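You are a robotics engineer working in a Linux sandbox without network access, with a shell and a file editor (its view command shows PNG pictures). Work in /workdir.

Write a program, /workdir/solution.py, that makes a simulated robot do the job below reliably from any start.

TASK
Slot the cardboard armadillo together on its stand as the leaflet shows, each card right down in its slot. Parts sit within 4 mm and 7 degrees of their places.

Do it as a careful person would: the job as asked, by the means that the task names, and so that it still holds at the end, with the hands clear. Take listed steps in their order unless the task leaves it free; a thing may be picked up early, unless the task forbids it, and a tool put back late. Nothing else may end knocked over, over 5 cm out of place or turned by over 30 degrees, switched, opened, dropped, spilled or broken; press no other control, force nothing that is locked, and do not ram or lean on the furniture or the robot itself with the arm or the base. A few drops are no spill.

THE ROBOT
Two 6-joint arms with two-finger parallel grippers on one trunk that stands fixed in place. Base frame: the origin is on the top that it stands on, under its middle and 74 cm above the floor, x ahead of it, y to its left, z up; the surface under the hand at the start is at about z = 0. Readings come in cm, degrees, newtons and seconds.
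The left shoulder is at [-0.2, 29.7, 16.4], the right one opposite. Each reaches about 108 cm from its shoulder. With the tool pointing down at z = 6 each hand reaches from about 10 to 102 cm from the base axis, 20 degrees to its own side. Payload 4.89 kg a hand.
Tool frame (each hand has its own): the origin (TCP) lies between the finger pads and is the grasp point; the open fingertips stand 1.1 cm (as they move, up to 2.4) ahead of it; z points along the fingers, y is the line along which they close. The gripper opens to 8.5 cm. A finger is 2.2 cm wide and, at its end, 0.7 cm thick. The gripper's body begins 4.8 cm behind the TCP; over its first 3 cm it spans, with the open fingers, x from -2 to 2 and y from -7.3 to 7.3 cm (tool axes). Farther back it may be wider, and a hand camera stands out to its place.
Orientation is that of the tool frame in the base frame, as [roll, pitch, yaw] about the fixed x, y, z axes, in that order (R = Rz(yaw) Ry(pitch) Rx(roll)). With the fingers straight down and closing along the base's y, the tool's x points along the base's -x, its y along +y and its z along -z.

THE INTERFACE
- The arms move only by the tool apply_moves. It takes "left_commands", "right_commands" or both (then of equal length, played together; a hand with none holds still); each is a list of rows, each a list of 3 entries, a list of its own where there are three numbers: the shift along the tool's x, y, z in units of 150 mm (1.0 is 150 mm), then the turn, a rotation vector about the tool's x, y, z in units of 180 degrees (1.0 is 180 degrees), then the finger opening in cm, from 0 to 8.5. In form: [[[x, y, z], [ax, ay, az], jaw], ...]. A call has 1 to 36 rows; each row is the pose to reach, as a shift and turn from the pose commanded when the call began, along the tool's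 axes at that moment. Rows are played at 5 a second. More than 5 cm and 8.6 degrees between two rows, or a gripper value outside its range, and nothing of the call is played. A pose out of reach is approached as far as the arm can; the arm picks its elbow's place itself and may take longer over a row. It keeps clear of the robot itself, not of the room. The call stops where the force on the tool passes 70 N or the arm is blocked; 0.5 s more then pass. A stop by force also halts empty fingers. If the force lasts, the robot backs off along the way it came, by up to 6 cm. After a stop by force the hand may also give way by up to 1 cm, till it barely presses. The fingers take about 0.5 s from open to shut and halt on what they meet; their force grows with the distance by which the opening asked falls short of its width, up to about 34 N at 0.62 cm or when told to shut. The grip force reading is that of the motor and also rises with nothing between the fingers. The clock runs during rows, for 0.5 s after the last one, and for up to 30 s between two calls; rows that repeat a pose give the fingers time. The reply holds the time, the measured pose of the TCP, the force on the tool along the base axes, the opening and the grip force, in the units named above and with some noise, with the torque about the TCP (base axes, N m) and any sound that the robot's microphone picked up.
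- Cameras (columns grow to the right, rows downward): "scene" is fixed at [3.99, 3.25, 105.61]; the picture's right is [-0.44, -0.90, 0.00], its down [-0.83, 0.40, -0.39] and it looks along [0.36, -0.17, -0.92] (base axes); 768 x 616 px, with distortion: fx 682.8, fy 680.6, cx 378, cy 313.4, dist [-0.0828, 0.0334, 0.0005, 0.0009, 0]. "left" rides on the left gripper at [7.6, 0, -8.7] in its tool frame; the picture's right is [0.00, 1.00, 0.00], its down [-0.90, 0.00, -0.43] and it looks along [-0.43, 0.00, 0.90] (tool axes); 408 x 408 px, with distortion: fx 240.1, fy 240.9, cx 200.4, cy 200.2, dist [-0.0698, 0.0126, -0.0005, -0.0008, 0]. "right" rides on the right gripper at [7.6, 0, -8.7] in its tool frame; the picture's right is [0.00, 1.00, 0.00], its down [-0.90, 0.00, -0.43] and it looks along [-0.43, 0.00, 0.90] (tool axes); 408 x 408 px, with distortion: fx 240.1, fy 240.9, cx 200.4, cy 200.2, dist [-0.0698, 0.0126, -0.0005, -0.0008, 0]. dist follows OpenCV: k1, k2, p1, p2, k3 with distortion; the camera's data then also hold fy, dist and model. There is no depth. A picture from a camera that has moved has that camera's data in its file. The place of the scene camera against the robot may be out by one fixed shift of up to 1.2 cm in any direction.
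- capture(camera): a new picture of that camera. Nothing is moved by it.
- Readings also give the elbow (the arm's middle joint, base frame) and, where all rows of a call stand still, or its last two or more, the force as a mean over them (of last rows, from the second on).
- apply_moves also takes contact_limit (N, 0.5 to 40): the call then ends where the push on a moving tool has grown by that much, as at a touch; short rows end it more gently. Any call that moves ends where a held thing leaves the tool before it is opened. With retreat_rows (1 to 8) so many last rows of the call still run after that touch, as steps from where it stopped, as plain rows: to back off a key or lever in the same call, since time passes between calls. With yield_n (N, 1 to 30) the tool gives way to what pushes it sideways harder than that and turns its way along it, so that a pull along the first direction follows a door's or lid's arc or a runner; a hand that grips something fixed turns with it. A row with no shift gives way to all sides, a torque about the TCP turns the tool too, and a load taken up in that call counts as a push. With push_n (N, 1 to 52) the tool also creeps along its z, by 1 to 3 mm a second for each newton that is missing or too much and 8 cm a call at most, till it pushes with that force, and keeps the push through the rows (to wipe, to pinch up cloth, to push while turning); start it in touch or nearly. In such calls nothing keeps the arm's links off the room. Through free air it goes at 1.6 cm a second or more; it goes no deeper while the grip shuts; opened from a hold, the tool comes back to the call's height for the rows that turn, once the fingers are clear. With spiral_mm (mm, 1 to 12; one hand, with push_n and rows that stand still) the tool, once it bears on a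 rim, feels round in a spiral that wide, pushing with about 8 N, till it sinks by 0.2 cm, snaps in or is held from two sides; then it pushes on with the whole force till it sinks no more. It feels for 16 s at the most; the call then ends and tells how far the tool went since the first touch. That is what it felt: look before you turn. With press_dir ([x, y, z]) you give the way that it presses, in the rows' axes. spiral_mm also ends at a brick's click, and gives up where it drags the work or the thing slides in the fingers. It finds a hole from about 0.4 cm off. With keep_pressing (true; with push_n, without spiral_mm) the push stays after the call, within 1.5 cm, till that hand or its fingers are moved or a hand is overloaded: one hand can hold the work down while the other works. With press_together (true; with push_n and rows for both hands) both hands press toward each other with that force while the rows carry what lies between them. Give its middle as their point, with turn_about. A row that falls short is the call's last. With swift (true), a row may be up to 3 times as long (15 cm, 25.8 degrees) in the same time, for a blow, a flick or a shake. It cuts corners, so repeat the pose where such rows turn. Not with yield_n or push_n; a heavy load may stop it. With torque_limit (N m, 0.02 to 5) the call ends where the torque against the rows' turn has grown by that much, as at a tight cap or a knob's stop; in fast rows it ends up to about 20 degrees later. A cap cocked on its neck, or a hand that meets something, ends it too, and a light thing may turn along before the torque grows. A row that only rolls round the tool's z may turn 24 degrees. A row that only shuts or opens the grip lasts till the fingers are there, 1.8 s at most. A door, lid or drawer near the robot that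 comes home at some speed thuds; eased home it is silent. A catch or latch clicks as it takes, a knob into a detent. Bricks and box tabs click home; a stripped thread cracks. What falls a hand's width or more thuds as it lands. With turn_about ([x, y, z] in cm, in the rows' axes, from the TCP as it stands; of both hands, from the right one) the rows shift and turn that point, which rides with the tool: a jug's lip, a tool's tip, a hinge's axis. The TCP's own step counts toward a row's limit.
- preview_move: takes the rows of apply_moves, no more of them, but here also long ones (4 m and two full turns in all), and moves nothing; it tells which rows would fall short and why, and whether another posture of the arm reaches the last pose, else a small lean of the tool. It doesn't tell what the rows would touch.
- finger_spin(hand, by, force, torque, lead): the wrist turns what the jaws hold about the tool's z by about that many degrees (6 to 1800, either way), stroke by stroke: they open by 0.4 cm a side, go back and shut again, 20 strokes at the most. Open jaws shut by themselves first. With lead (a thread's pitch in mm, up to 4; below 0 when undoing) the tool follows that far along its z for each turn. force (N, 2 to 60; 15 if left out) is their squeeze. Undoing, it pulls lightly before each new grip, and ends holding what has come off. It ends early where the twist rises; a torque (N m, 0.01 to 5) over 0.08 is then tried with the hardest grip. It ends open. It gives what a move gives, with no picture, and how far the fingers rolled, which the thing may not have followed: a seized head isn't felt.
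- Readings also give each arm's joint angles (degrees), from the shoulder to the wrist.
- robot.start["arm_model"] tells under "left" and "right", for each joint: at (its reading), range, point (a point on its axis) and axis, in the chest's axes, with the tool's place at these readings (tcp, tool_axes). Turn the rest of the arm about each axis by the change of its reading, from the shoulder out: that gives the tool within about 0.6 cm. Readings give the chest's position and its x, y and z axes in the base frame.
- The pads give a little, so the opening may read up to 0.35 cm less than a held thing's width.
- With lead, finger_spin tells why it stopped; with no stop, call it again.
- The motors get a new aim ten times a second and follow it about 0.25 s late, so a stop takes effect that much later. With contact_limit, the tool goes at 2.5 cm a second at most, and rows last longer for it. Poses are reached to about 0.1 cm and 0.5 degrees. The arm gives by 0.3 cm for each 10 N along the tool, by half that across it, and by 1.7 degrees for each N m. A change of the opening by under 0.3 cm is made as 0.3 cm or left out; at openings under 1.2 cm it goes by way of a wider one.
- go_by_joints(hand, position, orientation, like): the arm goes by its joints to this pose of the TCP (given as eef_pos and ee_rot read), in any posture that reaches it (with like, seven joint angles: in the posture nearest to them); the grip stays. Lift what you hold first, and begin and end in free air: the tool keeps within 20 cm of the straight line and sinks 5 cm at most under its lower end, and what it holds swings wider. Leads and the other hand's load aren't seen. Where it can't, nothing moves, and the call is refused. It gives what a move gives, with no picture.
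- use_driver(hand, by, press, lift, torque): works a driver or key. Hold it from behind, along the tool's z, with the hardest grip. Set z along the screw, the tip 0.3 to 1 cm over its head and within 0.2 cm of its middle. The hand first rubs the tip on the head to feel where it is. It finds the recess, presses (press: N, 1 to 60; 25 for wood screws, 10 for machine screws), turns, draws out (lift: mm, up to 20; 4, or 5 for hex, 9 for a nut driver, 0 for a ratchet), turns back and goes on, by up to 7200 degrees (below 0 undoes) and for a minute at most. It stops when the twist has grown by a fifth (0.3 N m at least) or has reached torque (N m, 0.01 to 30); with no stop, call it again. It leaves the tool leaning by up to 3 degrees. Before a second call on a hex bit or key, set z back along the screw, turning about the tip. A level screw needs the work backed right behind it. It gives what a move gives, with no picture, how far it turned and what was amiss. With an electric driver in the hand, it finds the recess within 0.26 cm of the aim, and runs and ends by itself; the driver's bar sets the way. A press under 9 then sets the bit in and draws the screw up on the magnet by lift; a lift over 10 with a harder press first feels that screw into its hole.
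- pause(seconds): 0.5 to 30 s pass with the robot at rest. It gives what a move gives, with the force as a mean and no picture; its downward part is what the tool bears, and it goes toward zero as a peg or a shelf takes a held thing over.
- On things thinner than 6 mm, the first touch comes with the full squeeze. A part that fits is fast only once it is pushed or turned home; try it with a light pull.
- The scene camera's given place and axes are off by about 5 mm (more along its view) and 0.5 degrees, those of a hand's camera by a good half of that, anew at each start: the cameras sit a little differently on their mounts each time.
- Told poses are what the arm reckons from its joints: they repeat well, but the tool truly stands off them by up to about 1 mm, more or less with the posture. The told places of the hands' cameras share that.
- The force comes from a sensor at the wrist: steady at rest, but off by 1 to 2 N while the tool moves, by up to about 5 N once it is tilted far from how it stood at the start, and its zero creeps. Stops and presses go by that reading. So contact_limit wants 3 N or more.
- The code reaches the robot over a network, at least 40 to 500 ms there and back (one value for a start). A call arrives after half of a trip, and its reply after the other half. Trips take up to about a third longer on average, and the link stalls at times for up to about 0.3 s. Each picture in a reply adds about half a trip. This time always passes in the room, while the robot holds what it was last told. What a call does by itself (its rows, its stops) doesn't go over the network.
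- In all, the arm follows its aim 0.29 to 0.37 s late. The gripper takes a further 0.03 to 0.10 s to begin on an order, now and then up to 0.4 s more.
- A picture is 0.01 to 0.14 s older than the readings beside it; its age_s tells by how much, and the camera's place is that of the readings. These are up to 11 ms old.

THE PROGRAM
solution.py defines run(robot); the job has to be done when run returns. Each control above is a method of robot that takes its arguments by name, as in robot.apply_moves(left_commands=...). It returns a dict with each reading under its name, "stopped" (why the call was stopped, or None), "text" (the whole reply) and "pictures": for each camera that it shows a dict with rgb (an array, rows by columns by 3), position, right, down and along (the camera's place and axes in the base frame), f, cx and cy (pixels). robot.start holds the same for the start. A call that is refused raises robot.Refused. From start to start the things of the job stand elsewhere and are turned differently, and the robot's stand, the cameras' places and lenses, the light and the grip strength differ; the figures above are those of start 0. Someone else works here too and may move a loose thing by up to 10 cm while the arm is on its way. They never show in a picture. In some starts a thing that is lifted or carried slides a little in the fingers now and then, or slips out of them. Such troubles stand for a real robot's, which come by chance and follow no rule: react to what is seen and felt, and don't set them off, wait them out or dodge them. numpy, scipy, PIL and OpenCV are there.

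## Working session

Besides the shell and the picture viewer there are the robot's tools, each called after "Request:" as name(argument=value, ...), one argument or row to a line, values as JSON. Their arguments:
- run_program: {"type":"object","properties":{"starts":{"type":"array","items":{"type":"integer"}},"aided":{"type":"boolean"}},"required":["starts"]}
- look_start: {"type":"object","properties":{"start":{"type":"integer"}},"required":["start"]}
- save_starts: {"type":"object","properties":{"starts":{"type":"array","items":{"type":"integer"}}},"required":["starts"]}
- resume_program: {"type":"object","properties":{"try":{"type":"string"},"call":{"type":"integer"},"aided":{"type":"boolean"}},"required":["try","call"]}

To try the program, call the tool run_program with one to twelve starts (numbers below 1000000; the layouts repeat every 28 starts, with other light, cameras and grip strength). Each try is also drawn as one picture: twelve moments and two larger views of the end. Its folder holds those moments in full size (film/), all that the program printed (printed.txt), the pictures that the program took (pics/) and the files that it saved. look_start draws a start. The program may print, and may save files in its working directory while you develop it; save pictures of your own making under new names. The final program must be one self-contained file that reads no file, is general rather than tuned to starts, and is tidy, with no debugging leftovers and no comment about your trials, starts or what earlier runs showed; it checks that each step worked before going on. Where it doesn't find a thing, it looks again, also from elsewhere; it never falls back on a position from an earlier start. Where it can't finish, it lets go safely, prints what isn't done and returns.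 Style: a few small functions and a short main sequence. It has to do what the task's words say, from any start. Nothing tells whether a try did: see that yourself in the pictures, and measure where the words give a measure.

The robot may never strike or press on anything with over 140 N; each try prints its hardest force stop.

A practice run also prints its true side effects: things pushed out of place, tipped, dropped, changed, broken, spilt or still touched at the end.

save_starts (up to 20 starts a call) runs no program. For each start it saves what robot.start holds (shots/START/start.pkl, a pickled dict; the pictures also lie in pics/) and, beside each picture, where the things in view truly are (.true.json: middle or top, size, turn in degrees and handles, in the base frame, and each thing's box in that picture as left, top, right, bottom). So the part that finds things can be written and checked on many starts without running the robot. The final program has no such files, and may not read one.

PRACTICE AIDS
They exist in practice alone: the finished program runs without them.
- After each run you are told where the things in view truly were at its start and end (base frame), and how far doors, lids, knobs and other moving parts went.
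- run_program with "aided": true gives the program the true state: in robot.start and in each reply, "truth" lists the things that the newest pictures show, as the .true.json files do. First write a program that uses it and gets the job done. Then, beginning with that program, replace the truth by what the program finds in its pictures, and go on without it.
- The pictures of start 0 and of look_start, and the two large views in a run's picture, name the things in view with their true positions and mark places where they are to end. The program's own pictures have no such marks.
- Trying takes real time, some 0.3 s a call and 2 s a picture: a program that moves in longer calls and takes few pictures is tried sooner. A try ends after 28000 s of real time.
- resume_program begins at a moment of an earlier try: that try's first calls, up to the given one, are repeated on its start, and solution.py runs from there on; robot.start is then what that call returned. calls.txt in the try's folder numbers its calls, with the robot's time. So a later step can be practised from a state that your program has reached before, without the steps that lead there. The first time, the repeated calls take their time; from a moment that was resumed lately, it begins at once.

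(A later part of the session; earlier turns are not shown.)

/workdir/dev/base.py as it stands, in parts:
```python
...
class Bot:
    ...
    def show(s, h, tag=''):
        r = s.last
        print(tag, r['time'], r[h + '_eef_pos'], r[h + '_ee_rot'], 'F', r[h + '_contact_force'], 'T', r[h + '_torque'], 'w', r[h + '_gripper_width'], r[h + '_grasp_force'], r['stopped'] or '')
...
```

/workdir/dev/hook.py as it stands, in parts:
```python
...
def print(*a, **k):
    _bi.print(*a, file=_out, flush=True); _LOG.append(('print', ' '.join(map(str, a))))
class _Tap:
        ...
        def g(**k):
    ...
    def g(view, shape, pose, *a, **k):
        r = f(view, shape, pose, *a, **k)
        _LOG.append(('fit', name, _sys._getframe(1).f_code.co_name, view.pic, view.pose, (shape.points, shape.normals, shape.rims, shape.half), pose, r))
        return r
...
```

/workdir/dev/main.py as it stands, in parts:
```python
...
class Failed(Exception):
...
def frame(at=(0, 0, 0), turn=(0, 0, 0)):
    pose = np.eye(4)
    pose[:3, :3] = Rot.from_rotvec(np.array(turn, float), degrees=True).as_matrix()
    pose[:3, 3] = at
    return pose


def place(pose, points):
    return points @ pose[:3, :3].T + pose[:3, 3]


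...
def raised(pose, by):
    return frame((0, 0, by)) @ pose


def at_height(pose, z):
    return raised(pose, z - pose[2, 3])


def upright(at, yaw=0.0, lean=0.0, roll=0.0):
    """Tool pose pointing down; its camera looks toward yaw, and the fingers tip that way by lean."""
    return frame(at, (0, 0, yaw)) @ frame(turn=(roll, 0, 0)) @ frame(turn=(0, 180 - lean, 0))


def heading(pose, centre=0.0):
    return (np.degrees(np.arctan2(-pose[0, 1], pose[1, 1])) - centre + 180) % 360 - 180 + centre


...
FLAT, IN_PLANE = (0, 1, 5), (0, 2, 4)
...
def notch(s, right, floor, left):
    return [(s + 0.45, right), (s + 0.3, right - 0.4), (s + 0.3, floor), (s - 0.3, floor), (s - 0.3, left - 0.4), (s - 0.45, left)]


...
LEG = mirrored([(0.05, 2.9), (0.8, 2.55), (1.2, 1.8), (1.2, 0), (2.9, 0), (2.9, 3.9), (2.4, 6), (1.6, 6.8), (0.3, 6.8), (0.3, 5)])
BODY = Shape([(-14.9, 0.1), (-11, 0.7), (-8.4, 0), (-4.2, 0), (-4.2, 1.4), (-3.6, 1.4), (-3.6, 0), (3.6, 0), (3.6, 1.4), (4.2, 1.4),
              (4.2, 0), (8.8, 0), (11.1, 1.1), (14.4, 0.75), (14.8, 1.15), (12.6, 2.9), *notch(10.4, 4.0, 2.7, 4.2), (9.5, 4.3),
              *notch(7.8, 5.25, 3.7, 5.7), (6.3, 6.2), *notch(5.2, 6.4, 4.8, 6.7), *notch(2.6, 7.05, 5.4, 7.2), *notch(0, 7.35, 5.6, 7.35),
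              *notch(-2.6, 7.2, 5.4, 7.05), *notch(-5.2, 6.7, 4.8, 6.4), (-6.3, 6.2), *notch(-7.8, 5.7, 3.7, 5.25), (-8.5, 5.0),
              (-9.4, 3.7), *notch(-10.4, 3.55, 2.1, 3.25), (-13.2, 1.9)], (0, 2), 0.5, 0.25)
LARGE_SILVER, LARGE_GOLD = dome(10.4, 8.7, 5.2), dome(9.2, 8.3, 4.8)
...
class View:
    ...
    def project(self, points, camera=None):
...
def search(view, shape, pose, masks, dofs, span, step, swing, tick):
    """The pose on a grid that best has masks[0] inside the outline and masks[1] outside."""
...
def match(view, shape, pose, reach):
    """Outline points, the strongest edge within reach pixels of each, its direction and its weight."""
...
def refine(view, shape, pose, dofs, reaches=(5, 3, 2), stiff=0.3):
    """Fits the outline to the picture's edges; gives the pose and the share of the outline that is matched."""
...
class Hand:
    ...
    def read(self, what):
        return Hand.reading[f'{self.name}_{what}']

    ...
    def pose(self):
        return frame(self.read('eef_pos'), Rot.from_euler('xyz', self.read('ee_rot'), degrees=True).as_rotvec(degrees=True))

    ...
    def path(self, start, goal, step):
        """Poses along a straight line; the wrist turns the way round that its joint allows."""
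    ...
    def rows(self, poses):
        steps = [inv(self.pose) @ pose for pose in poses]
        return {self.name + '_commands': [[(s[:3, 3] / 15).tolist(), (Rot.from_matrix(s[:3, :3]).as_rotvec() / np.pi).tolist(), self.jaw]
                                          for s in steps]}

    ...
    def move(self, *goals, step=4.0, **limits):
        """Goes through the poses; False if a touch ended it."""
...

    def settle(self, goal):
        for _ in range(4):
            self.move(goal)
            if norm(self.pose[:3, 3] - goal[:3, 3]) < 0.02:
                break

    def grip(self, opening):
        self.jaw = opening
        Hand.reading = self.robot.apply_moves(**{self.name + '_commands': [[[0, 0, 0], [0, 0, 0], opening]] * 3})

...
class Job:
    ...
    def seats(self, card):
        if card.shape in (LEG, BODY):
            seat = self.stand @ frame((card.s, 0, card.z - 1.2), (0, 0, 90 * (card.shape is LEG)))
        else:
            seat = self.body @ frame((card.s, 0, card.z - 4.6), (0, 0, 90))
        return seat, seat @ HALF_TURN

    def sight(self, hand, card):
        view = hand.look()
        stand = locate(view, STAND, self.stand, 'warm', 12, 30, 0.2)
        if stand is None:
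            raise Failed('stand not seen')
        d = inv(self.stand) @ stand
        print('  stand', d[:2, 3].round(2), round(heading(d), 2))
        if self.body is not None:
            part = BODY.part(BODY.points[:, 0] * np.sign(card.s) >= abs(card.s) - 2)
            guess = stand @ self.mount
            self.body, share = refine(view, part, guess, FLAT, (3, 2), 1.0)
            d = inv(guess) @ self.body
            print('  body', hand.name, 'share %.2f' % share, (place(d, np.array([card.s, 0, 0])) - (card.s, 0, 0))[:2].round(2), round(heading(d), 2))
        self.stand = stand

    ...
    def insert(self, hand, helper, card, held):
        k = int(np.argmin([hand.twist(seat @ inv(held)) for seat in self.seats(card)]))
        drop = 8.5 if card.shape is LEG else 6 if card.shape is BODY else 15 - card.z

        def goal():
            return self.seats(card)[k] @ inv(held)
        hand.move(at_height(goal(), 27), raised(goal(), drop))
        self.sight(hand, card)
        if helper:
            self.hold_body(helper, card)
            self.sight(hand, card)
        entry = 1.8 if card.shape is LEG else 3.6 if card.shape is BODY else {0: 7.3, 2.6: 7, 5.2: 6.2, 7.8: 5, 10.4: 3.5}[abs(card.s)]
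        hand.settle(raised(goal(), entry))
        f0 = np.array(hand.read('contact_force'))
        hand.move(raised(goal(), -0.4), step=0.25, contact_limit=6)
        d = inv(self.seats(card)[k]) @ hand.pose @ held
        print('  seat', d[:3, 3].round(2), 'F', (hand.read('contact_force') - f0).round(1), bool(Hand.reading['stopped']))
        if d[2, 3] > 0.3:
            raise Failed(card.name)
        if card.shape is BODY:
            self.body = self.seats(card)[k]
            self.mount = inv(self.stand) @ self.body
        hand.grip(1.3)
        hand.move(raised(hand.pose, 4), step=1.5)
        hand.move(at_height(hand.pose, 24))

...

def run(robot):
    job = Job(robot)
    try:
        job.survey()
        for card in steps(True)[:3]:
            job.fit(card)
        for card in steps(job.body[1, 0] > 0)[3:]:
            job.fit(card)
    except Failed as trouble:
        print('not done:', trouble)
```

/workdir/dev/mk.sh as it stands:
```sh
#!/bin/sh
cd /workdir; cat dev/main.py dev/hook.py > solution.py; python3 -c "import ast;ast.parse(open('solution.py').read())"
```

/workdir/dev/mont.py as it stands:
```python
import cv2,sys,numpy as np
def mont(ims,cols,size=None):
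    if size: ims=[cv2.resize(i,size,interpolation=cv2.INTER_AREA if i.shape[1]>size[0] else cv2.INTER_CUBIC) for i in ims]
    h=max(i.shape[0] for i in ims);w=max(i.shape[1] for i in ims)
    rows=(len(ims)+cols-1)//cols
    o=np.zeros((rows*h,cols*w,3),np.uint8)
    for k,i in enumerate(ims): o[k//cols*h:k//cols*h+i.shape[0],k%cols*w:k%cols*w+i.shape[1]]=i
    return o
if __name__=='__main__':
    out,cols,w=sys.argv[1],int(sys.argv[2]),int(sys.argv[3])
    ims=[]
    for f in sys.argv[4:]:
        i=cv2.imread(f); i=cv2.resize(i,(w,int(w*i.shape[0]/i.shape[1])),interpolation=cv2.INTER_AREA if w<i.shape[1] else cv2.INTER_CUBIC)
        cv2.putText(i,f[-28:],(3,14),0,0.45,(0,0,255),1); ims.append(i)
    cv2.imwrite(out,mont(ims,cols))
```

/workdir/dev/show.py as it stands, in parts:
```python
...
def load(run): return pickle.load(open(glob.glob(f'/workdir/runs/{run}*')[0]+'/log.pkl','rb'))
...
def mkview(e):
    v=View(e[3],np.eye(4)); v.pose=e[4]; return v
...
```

View /workdir/view/a.png

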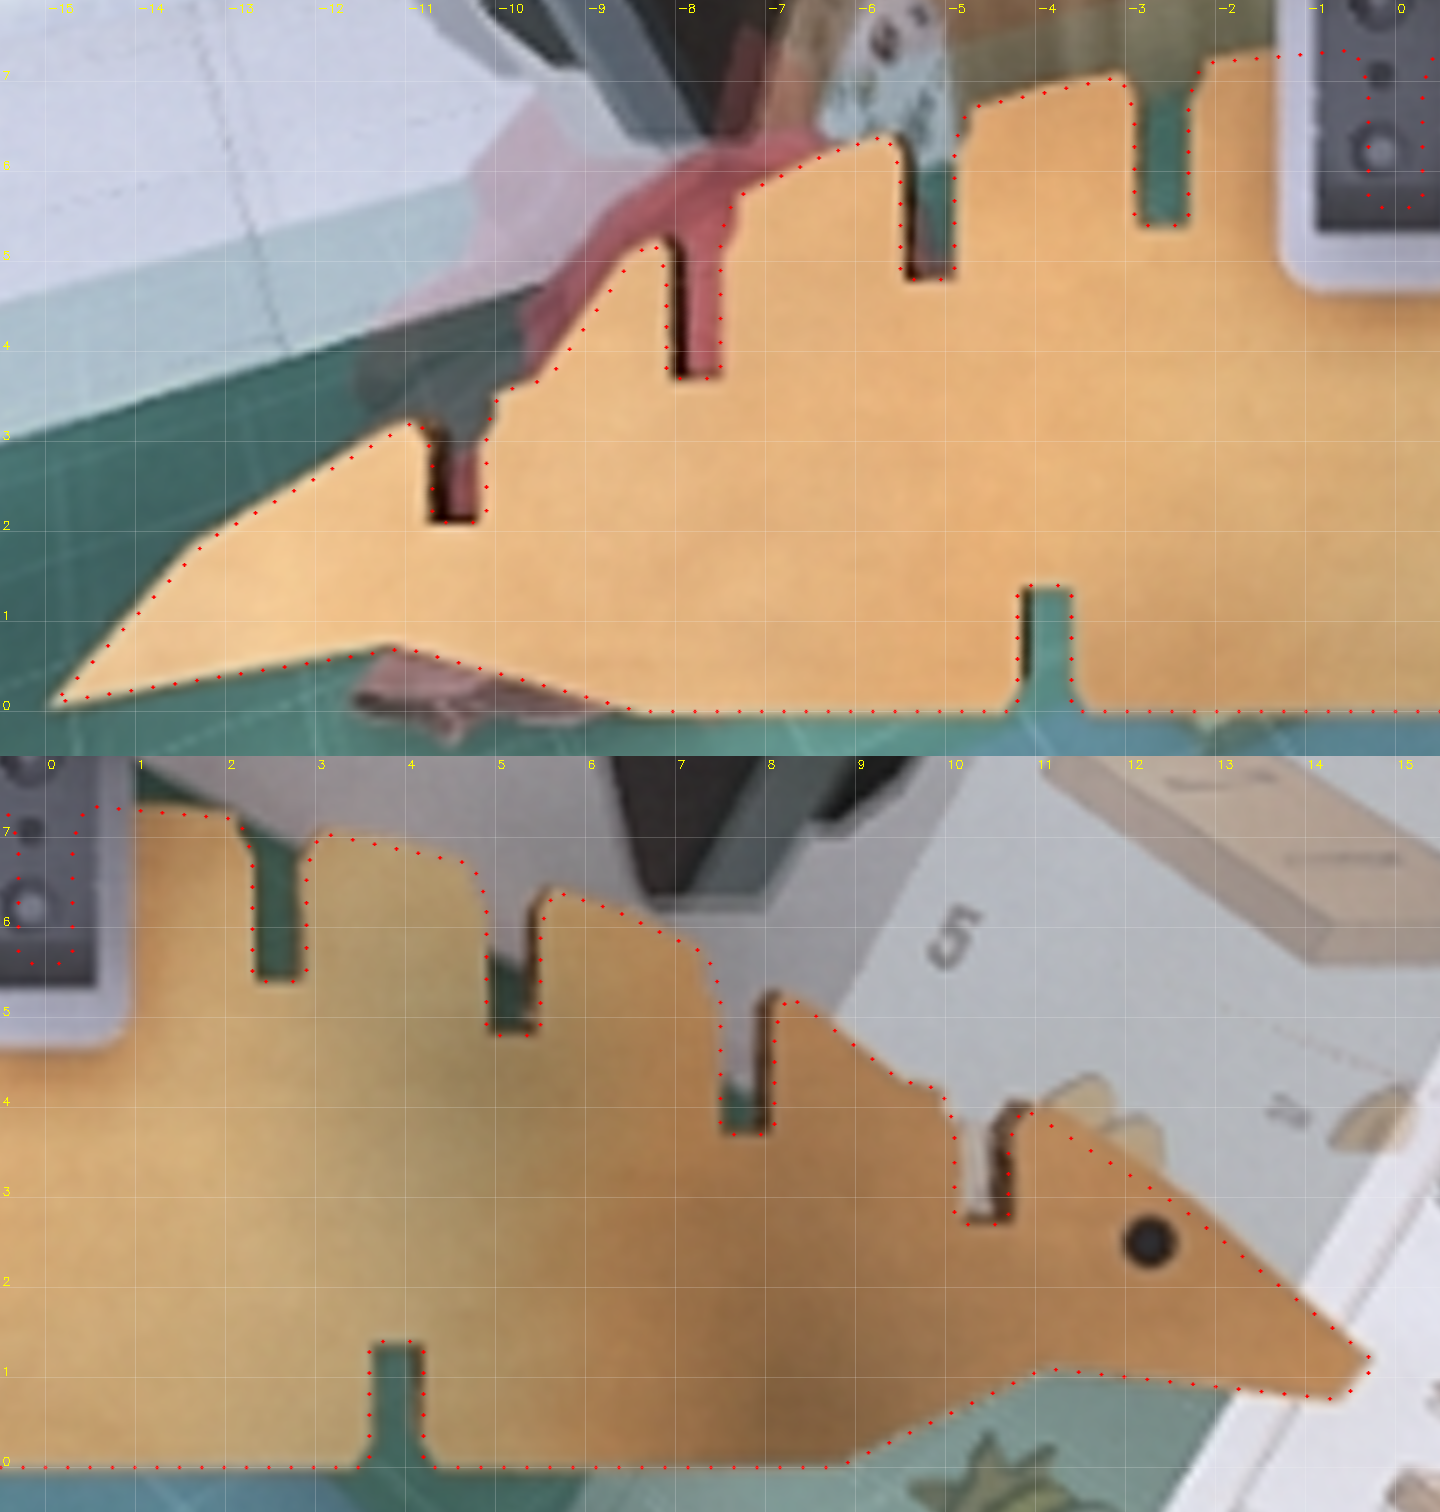

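```bash
cd /workdir && cat > dev/t_edge.py <<'E'
import sys; sys.path.insert(0,'/workdir/dev')
from show import *
def tool(r,h): return frame(r[h+'_eef_pos'],Rot.from_euler('xyz',r[h+'_ee_rot'],degrees=True).as_rotvec(degrees=True))
ims=[]
for d in sorted(glob.glob(f'/workdir/runs/{sys.argv[1]}*')):
    L=pickle.load(open(d+'/log.pkl','rb')); print(d[14:], [e[1] for e in L if e[0]=='print'][0]); last=None; k=0
    for i,e in enumerate(L):
        if e[0]=='call' and e[1]=='apply_moves': last=e[3]
        if e[0]=='fit' and e[2]=='locate' and last['left_grasp_force']>10 and k<2:
            k+=1
            v=mkview(e); T=tool(last,'left')
            ys=np.arange(-0.8,0.8,0.01); zs=np.arange(5.2,3.2,-0.01)+1.5
            P=np.zeros((len(zs),len(ys),3)); P[...,0]=2.9; P[...,1]=ys; P[...,2]=zs[:,None]
            im=cv2.remap(v.pic['rgb'][...,::-1].copy(),v.project(place(T,P)).astype(np.float32),None,cv2.INTER_CUBIC)
            prof=im.astype(float).mean(0); g=norm(np.gradient(cv2.GaussianBlur(prof,(1,9),3),axis=0),axis=1)
            a,b=ys[:80][g[:80].argmax()],ys[80:][g[80:].argmax()]
            im[:,55]=im[:,105]=(0,0,255); ims.append(im)
            nxt=[x for x in L[i:i+14] if x[0]=='call' and x[1]=='apply_moves']
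            S=e[7][0]
            out=[]
            for x in nxt:
                t=inv(S)@tool(x[3],'left'); foot=place(t,np.array([0,0,6.8])); out.append('%.2f@%.1f'%(abs(foot[0])-3.9,foot[2]-1.2))
                if x[3]['stopped']: break
            print('   edges %.2f %.2f mid %.3f'%(a,b,(a+b)/2),'share %.2f'%e[7][1],'eye y %.2f'%place(inv(T),v.pose[:3,3])[1],out, 'ydir',(inv(S)@T)[0,1].round(),'yaw %.1f'%(heading(inv(S)@T)%180-90))
cv2.imwrite('/workdir/view/a.png',mont(ims,len(ims)))
E
python3 dev/t_edge.py 015
```

```text
015_start16 cal [ 0.04  0.17 -0.16  0.04 -0.05 -0.21 -0.01 -0.09 -0.37 -0.01] 0.15
   edges -0.23 0.25 mid 0.010 share 0.76 eye y 0.02 ['-0.08@0.3', '0.05@0.3', '-0.07@0.3', '-0.07@0.2', '-0.02@-0.1'] ydir 1.0 yaw -0.3
015_start2 cal [-0.12 -0.34  0.39 -0.02 -0.03  0.09  0.01  0.17 -0.31 -0.24] 0.2
   edges -0.27 0.23 mid -0.020 share 0.92 eye y -0.12 ['-0.01@0.4', '0.09@0.4', '-0.01@0.4', '-0.00@0.4', '0.08@-1.3'] ydir -1.0 yaw -0.3
   edges -0.25 0.23 mid -0.010 share 0.85 eye y -0.15 ['0.04@0.4', '0.04@0.4', '-0.09@0.4', '0.05@0.4', '-0.01@-1.3'] ydir -1.0 yaw -0.6
015_start7 cal [ 0.14  0.24 -0.49 -0.05  0.55 -0.2   0.13  0.04 -0.6  -0.12] 0.16
   edges -0.22 0.25 mid 0.015 share 0.74 eye y 0.12 ['0.03@0.3', '0.04@0.3', '-0.09@0.3', '0.07@0.3', '0.11@-0.1'] ydir 1.0 yaw -0.1
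015_start9 cal [ 0.05  0.24  0.26 -0.01  0.12  0.4   0.54  0.01  0.54 -0.24] 0.18
   edges -0.21 0.36 mid 0.075 share 0.83 eye y 0.05 ['-0.02@0.3', '0.07@0.4', '-0.04@0.3', '0.02@0.3', '0.01@-1.4'] ydir -1.0 yaw -0.3
   edges -0.17 0.25 mid 0.040 share 0.78 eye y 0.06 ['0.03@0.3', '0.02@0.3', '0.00@0.3', '0.05@0.4', '0.01@-1.4'] ydir -1.0 yaw -0.4
```

View /workdir/view/a.png

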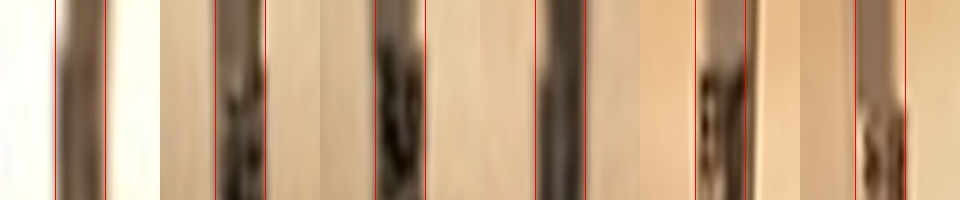

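```bash
cd /workdir && python3 - <<'E'
s=open('dev/main.py').read()
s=s[:s.index('def run(robot)')]+'''
def run(robot):
    job = Job(robot); h = job.left
    h.move(at_height(h.pose, 35), upright((34, 0, 30), -40))
    rng = np.random.default_rng(0); log = []
    cmd = np.eye(4)
    def send(rows, tag, **k):
        nonlocal cmd
        Hand.reading = robot.apply_moves(left_commands=[[(np.array(r[:3]) / 15).tolist(), (np.array(r[3:]) / 180).tolist(), 8.5] for r in rows], **k)
        cmd = cmd @ frame(rows[-1][:3], rows[-1][3:]); log.append((tag, cmd, h.pose, h.read('joint angles')))
    def wait(t):
        Hand.reading = robot.pause(seconds=t); log.append(('pause', cmd, h.pose, h.read('joint angles')))
    wait(1)
    for k in range(3):
        send([[0, 0, 2 * i, 0, 0, 0] for i in (1, 2, 2)], 'down')
        wait(0.5); wait(1); wait(2)
    for d in (0.03, 0.03, 0.03, 0.03, -0.03, -0.03, -0.03, -0.03, -0.03, -0.03):
        send([[0, d, 0, 0, 0, 0]] * 2, 'y%.2f' % d); wait(1)
    for k in range(6):
        send([[0, 0, 0.25 * i, 0, 0, 0] for i in (1, 2, 2)], 'slow', contact_limit=6)
    for k in range(4):
        send([[0, 0, 0, 0, 0, 0]] * 2, 'zero')
    import pickle; pickle.dump(log, open('arm.pkl', 'wb'))
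'''
open('solution.py','w').write(s)
E
```

```text
(no output)
```

Request:
run_program(
  starts=[7],
)

```text
start 7: the program ran to its end; ended at 66 s after 44 calls; force stops 0; side effects: none; picture: runs/016_start7/film.png
truly, at the start (base frame, cm): slotted stand middle [35.9, 2.1, 1.2], turned -174.0 degrees; leg card middle [38.7, 23.4, 4.0], turned -92.0 degrees; leg card middle [38.5, 17.9, 4.0], turned -92.0 degrees; small gold band middle [40.5, -24.3, 3.7], turned -95.0 degrees; small silver band middle [26.1, -27.8, 4.4], turned -95.0 degrees; large gold band middle [39.7, -33.9, 4.8], turned -95.0 degrees; large silver band middle [25.7, -32.6, 5.0], turned -95.0 degrees; large gold band middle [25.3, -37.4, 4.8], turned -95.0 degrees; small silver band middle [26.6, -23.1, 4.4], turned -95.0 degrees; small gold band middle [40.1, -29.1, 3.7], turned -95.0 degrees; ear card middle [26.7, 23.8, 3.9], turned -92.0 degrees; black tail ring middle [26.6, 18.3, 2.9], turned -92.0 degrees; long body card middle [32.8, 29.6, 4.3], turned 178.0 degrees; armadillo leaflet middle [60.2, 2.3, 13.3], turned -91.0 degrees; band board middle [32.9, -30.9, 1.0], turned -95.0 degrees; body board middle [32.7, 23.6, 1.0], turned -92.0 degrees
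truly, at the end (base frame, cm): slotted stand middle [35.9, 2.1, 1.2], turned -174.0 degrees; leg card middle [38.7, 23.4, 4.0], turned -92.0 degrees; leg card middle [38.5, 17.9, 4.0], turned -92.0 degrees; small gold band middle [40.5, -24.3, 3.7], turned -95.0 degrees; small silver band middle [26.1, -27.8, 4.4], turned -95.0 degrees; large gold band middle [39.7, -33.9, 4.8], turned -95.0 degrees; large silver band middle [25.7, -32.6, 5.0], turned -95.0 degrees; large gold band middle [25.3, -37.4, 4.8], turned -95.0 degrees; small silver band middle [26.6, -23.1, 4.4], turned -95.0 degrees; small gold band middle [40.1, -29.1, 3.7], turned -95.0 degrees; ear card middle [26.7, 23.8, 3.9], turned -92.0 degrees; black tail ring middle [26.6, 18.3, 2.9], turned -92.0 degrees; long body card middle [32.8, 29.6, 4.3], turned 178.0 degrees; armadillo leaflet middle [60.2, 2.3, 13.3], turned -91.0 degrees; body board middle [32.7, 23.6, 1.0], turned -92.0 degrees; band board middle [32.9, -30.9, 1.0], turned -95.0 degrees
```

```bash
cd /workdir && python3 - <<'E'
import sys; sys.path.insert(0,'dev')
from show import *
L=pickle.load(open(glob.glob('runs/016*/arm.pkl')[0],'rb'))
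P0=upright((34,0,30),-40)
for tag,cmd,p,j in L:
    d=inv(P0@cmd)@p
    print('%-7s'%tag,(d[:3,3]*10).round(1),Rot.from_matrix(d[:3,:3]).as_rotvec(degrees=True).round(1),j)
E
```

```text
pause   [0.1 0.2 0.1] [ 0.1  0.3 -0.1] [40.9, -0.2, 0.0, 97.0, 96.6, 89.9, 1.0]
down    [-0.1  0.1  0.2] [ 0.1  0.3 -0.1] [40.9, 0.7, 0.0, 102.0, 102.5, 89.9, 1.0]
pause   [-0.2  0.1  0.2] [ 0.1  0.3 -0.1] [40.9, 0.7, 0.0, 102.0, 102.5, 89.9, 1.0]
pause   [-0.2  0.1  0.2] [ 0.1  0.3 -0.1] [40.9, 0.7, 0.0, 102.0, 102.5, 89.9, 1.0]
pause   [-0.2  0.1  0.2] [ 0.1  0.3 -0.1] [40.9, 0.7, 0.0, 102.0, 102.5, 89.9, 1.0]
down    [-0.5  0.   0.1] [ 0.1  0.3 -0.1] [40.9, 2.3, 0.0, 106.5, 108.5, 89.9, 1.0]
pause   [-0.4  0.1  0. ] [ 0.1  0.3 -0.1] [40.9, 2.3, 0.0, 106.5, 108.5, 89.9, 1.0]
pause   [-0.4  0.   0. ] [ 0.1  0.3 -0.1] [40.9, 2.3, 0.0, 106.5, 108.5, 89.9, 1.0]
pause   [-0.4  0.   0. ] [ 0.1  0.3 -0.1] [40.9, 2.3, 0.0, 106.5, 108.5, 89.9, 1.0]
down    [-0.2  0.1  0.3] [ 0.1  0.3 -0.1] [40.9, 4.4, 0.0, 110.6, 114.7, 89.9, 0.9]
pause   [-0.2  0.1  0.2] [ 0.1  0.3 -0.1] [40.9, 4.4, 0.0, 110.6, 114.7, 89.9, 0.9]
pause   [-0.2  0.1  0.3] [ 0.1  0.3 -0.1] [40.9, 4.4, 0.0, 110.6, 114.7, 89.9, 0.9]
pause   [-0.2  0.1  0.3] [ 0.1  0.3 -0.1] [40.9, 4.4, 0.0, 110.6, 114.7, 89.9, 0.9]
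y0.03   [-0.2 -0.2  0.3] [ 0.1  0.3 -0.1] [40.9, 4.4, 0.0, 110.6, 114.7, 89.9, 0.9]
pause   [-0.2 -0.2  0.3] [ 0.1  0.3 -0.1] [40.9, 4.4, 0.0, 110.6, 114.7, 89.9, 0.9]
y0.03   [-0.2 -0.5  0.3] [ 0.1  0.3 -0.1] [40.9, 4.4, 0.0, 110.6, 114.7, 89.9, 0.9]
pause   [-0.2 -0.5  0.3] [ 0.1  0.3 -0.1] [40.9, 4.4, 0.0, 110.6, 114.7, 89.9, 0.9]
y0.03   [-0.2 -0.8  0.3] [ 0.1  0.3 -0.1] [40.9, 4.4, 0.0, 110.6, 114.7, 89.9, 0.9]
pause   [-0.2 -0.8  0.3] [ 0.1  0.3 -0.1] [40.9, 4.4, 0.0, 110.6, 114.7, 89.9, 0.9]
y0.03   [0.1 0.3 0.2] [ 0.1  0.3 -0.1] [40.7, 4.3, 0.0, 110.7, 114.7, 89.9, 0.8]
pause   [0.1 0.3 0.2] [ 0.1  0.3 -0.1] [40.7, 4.3, 0.0, 110.7, 114.7, 89.9, 0.8]
y-0.03  [0.1 0.6 0.2] [ 0.1  0.3 -0.1] [40.7, 4.3, 0.0, 110.7, 114.7, 89.9, 0.8]
pause   [0.1 0.6 0.2] [ 0.1  0.3 -0.1] [40.7, 4.3, 0.0, 110.7, 114.7, 89.9, 0.8]
y-0.03  [-0.  -0.   0.1] [ 0.1  0.3 -0.1] [40.8, 4.4, 0.0, 110.6, 114.7, 89.9, 0.9]
pause   [-0.1  0.   0.1] [ 0.1  0.3 -0.1] [40.8, 4.4, 0.0, 110.6, 114.7, 89.9, 0.9]
y-0.03  [-0.   0.3  0.1] [ 0.1  0.3 -0.1] [40.8, 4.4, 0.0, 110.6, 114.7, 89.9, 0.9]
pause   [-0.1  0.3  0. ] [ 0.1  0.3 -0.1] [40.8, 4.4, 0.0, 110.6, 114.7, 89.9, 0.9]
y-0.03  [ 0.2 -0.4  0.3] [ 0.1  0.3 -0.1] [40.9, 4.3, 0.0, 110.6, 114.7, 89.9, 1.0]
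pause   [ 0.2 -0.4  0.3] [ 0.1  0.3 -0.1] [40.9, 4.4, 0.0, 110.6, 114.7, 89.9, 1.0]
y-0.03  [ 0.2 -0.   0.3] [ 0.1  0.3 -0.1] [40.9, 4.4, 0.0, 110.6, 114.7, 89.9, 1.0]
pause   [ 0.2 -0.   0.3] [ 0.1  0.3 -0.1] [40.9, 4.4, 0.0, 110.6, 114.7, 89.9, 1.0]
y-0.03  [0.2 0.3 0.3] [ 0.1  0.3 -0.1] [40.9, 4.4, 0.0, 110.6, 114.7, 89.9, 1.0]
pause   [0.2 0.3 0.3] [ 0.1  0.3 -0.1] [40.9, 4.4, 0.0, 110.6, 114.7, 89.9, 1.0]
slow    [0.2 0.3 0.2] [ 0.1  0.3 -0.1] [40.9, 4.6, 0.0, 111.1, 115.5, 89.9, 1.0]
slow    [ 0.   0.2 -0.3] [ 0.1  0.3 -0.1] [40.9, 5.0, 0.0, 111.5, 116.2, 89.9, 1.0]
slow    [ 0.   0.2 -0.3] [ 0.1  0.3 -0.1] [40.9, 5.3, 0.0, 112.0, 117.0, 89.9, 1.0]
slow    [-0.   0.2  0.2] [ 0.1  0.3 -0.1] [40.9, 5.7, 0.0, 112.5, 117.9, 89.9, 1.0]
slow    [0.4 0.4 0.1] [ 0.1  0.3 -0.1] [40.9, 6.0, 0.0, 112.9, 118.6, 89.9, 1.0]
slow    [ 0.1  0.4 -0.2] [ 0.1  0.3 -0.1] [40.9, 6.3, 0.0, 113.3, 119.4, 89.9, 1.0]
zero    [ 0.2  0.5 -0.2] [ 0.1  0.3 -0.1] [40.9, 6.3, 0.0, 113.3, 119.4, 89.9, 1.0]
zero    [ 0.2  0.4 -0.2] [ 0.1  0.3 -0.1] [40.9, 6.3, 0.0, 113.3, 119.4, 89.9, 1.0]
zero    [ 0.2  0.5 -0.2] [ 0.1  0.3 -0.1] [40.9, 6.3, 0.0, 113.3, 119.4, 89.9, 1.0]
zero    [ 0.2  0.4 -0.2] [ 0.1  0.3 -0.1] [40.9, 6.3, 0.0, 113.3, 119.4, 89.9, 1.0]
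```

```bash
cd /workdir
python3 - <<'E'
s=open('dev/main.py').read()
a=s.index("    def settle(self"); b=s.index("    def grip(self")
s=s[:a]+'''    def settle(self, goal, held):
        """Brings the held card's foot closely to its place. The arm ignores tiny steps, so each correction starts from above."""
        for k in range(4):
            self.move(raised(goal, 0.4), goal)
            if norm((self.pose @ held - goal @ held)[:2, 3]) < 0.025:
                break
        return k

'''+s[b:]
a=s.index("        hand.settle(raised(goal(), entry))"); b=s.index("        if card.shape is BODY:\n            self.body =")
s=s[:a]+'''        slack = 0.06 if card.shape is LEG else 0.15
        for x, y in ((0, 0), (0, 1), (0, -1), (1.5, 0), (-1.5, 0), (0, 2), (0, -2)):
            aim = self.seats(card)[k] @ frame((x * slack, y * slack, 0)) @ inv(held)
            n = hand.settle(raised(aim, entry), held)
            f0 = np.array(hand.read('contact_force'))
            hand.move(raised(aim, -0.4), step=0.3, contact_limit=6)
            d = inv(self.seats(card)[k]) @ hand.pose @ held
            print('  seat', n, d[:3, 3].round(2), 'F', (hand.read('contact_force') - f0).round(1), bool(Hand.reading['stopped']))
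            if d[2, 3] < 0.3:
                break
            entry = d[2, 3] + 0.2
        else:
            raise Failed(card.name)
'''+s[b:]
s=s.replace("entry = 1.8 if card.shape is LEG else 3.6 if","entry = 1.7 if card.shape is LEG else 3.6 if")
s=s.replace("refine(view, part, guess, FLAT, (3, 2), 1.0)","refine(view, part, guess, (1, 5), (3, 2), 1.0)")
s=s.replace("(12.6, 2.9), *notch(10.4, 4.0,","(12.6, 2.97), *notch(10.4, 4.05,").replace("(-13.2, 1.9)]","(-13.3, 1.9)]")
open('dev/main.py','w').write(s)
E
dev/mk.sh; cat > dev/rep.py <<'E'
"""short report of a batch"""
import sys,glob,re,json
for d in sorted(glob.glob(f'/workdir/runs/{sys.argv[1]}*')):
    T=open(d+'/out.txt').read(); out=[]; card=''; seats=0
    for l in T.split('\n'):
        if re.match(r'(first|second|body|large|tail|ear)',l):
            card=''.join(w[0] for w in l.split(' lean')[0].split()).upper(); seats=0; out.append(card[:-1]+card[-1].lower())
            m=re.search(r'lean (-?\d+)',l)
            if m and m[1]!='0': out[-1]+='/'+m[1]
        elif l.startswith('  seat'):
            v=re.search(r'\[(.*?)\]',l)[1].split()
            if float(v[2])>0.3: out[-1]+='(B%s)'%v[2]
        elif not re.match(r'  held|  stand|  body|  hold|cal|$',l): out.append('<'+l.strip()[:170]+'>')
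    print(d[14:],' '.join(out), open(d+'/calls.txt').read().split('\n')[-2].split()[1])
E
```

```text
(no output)
```

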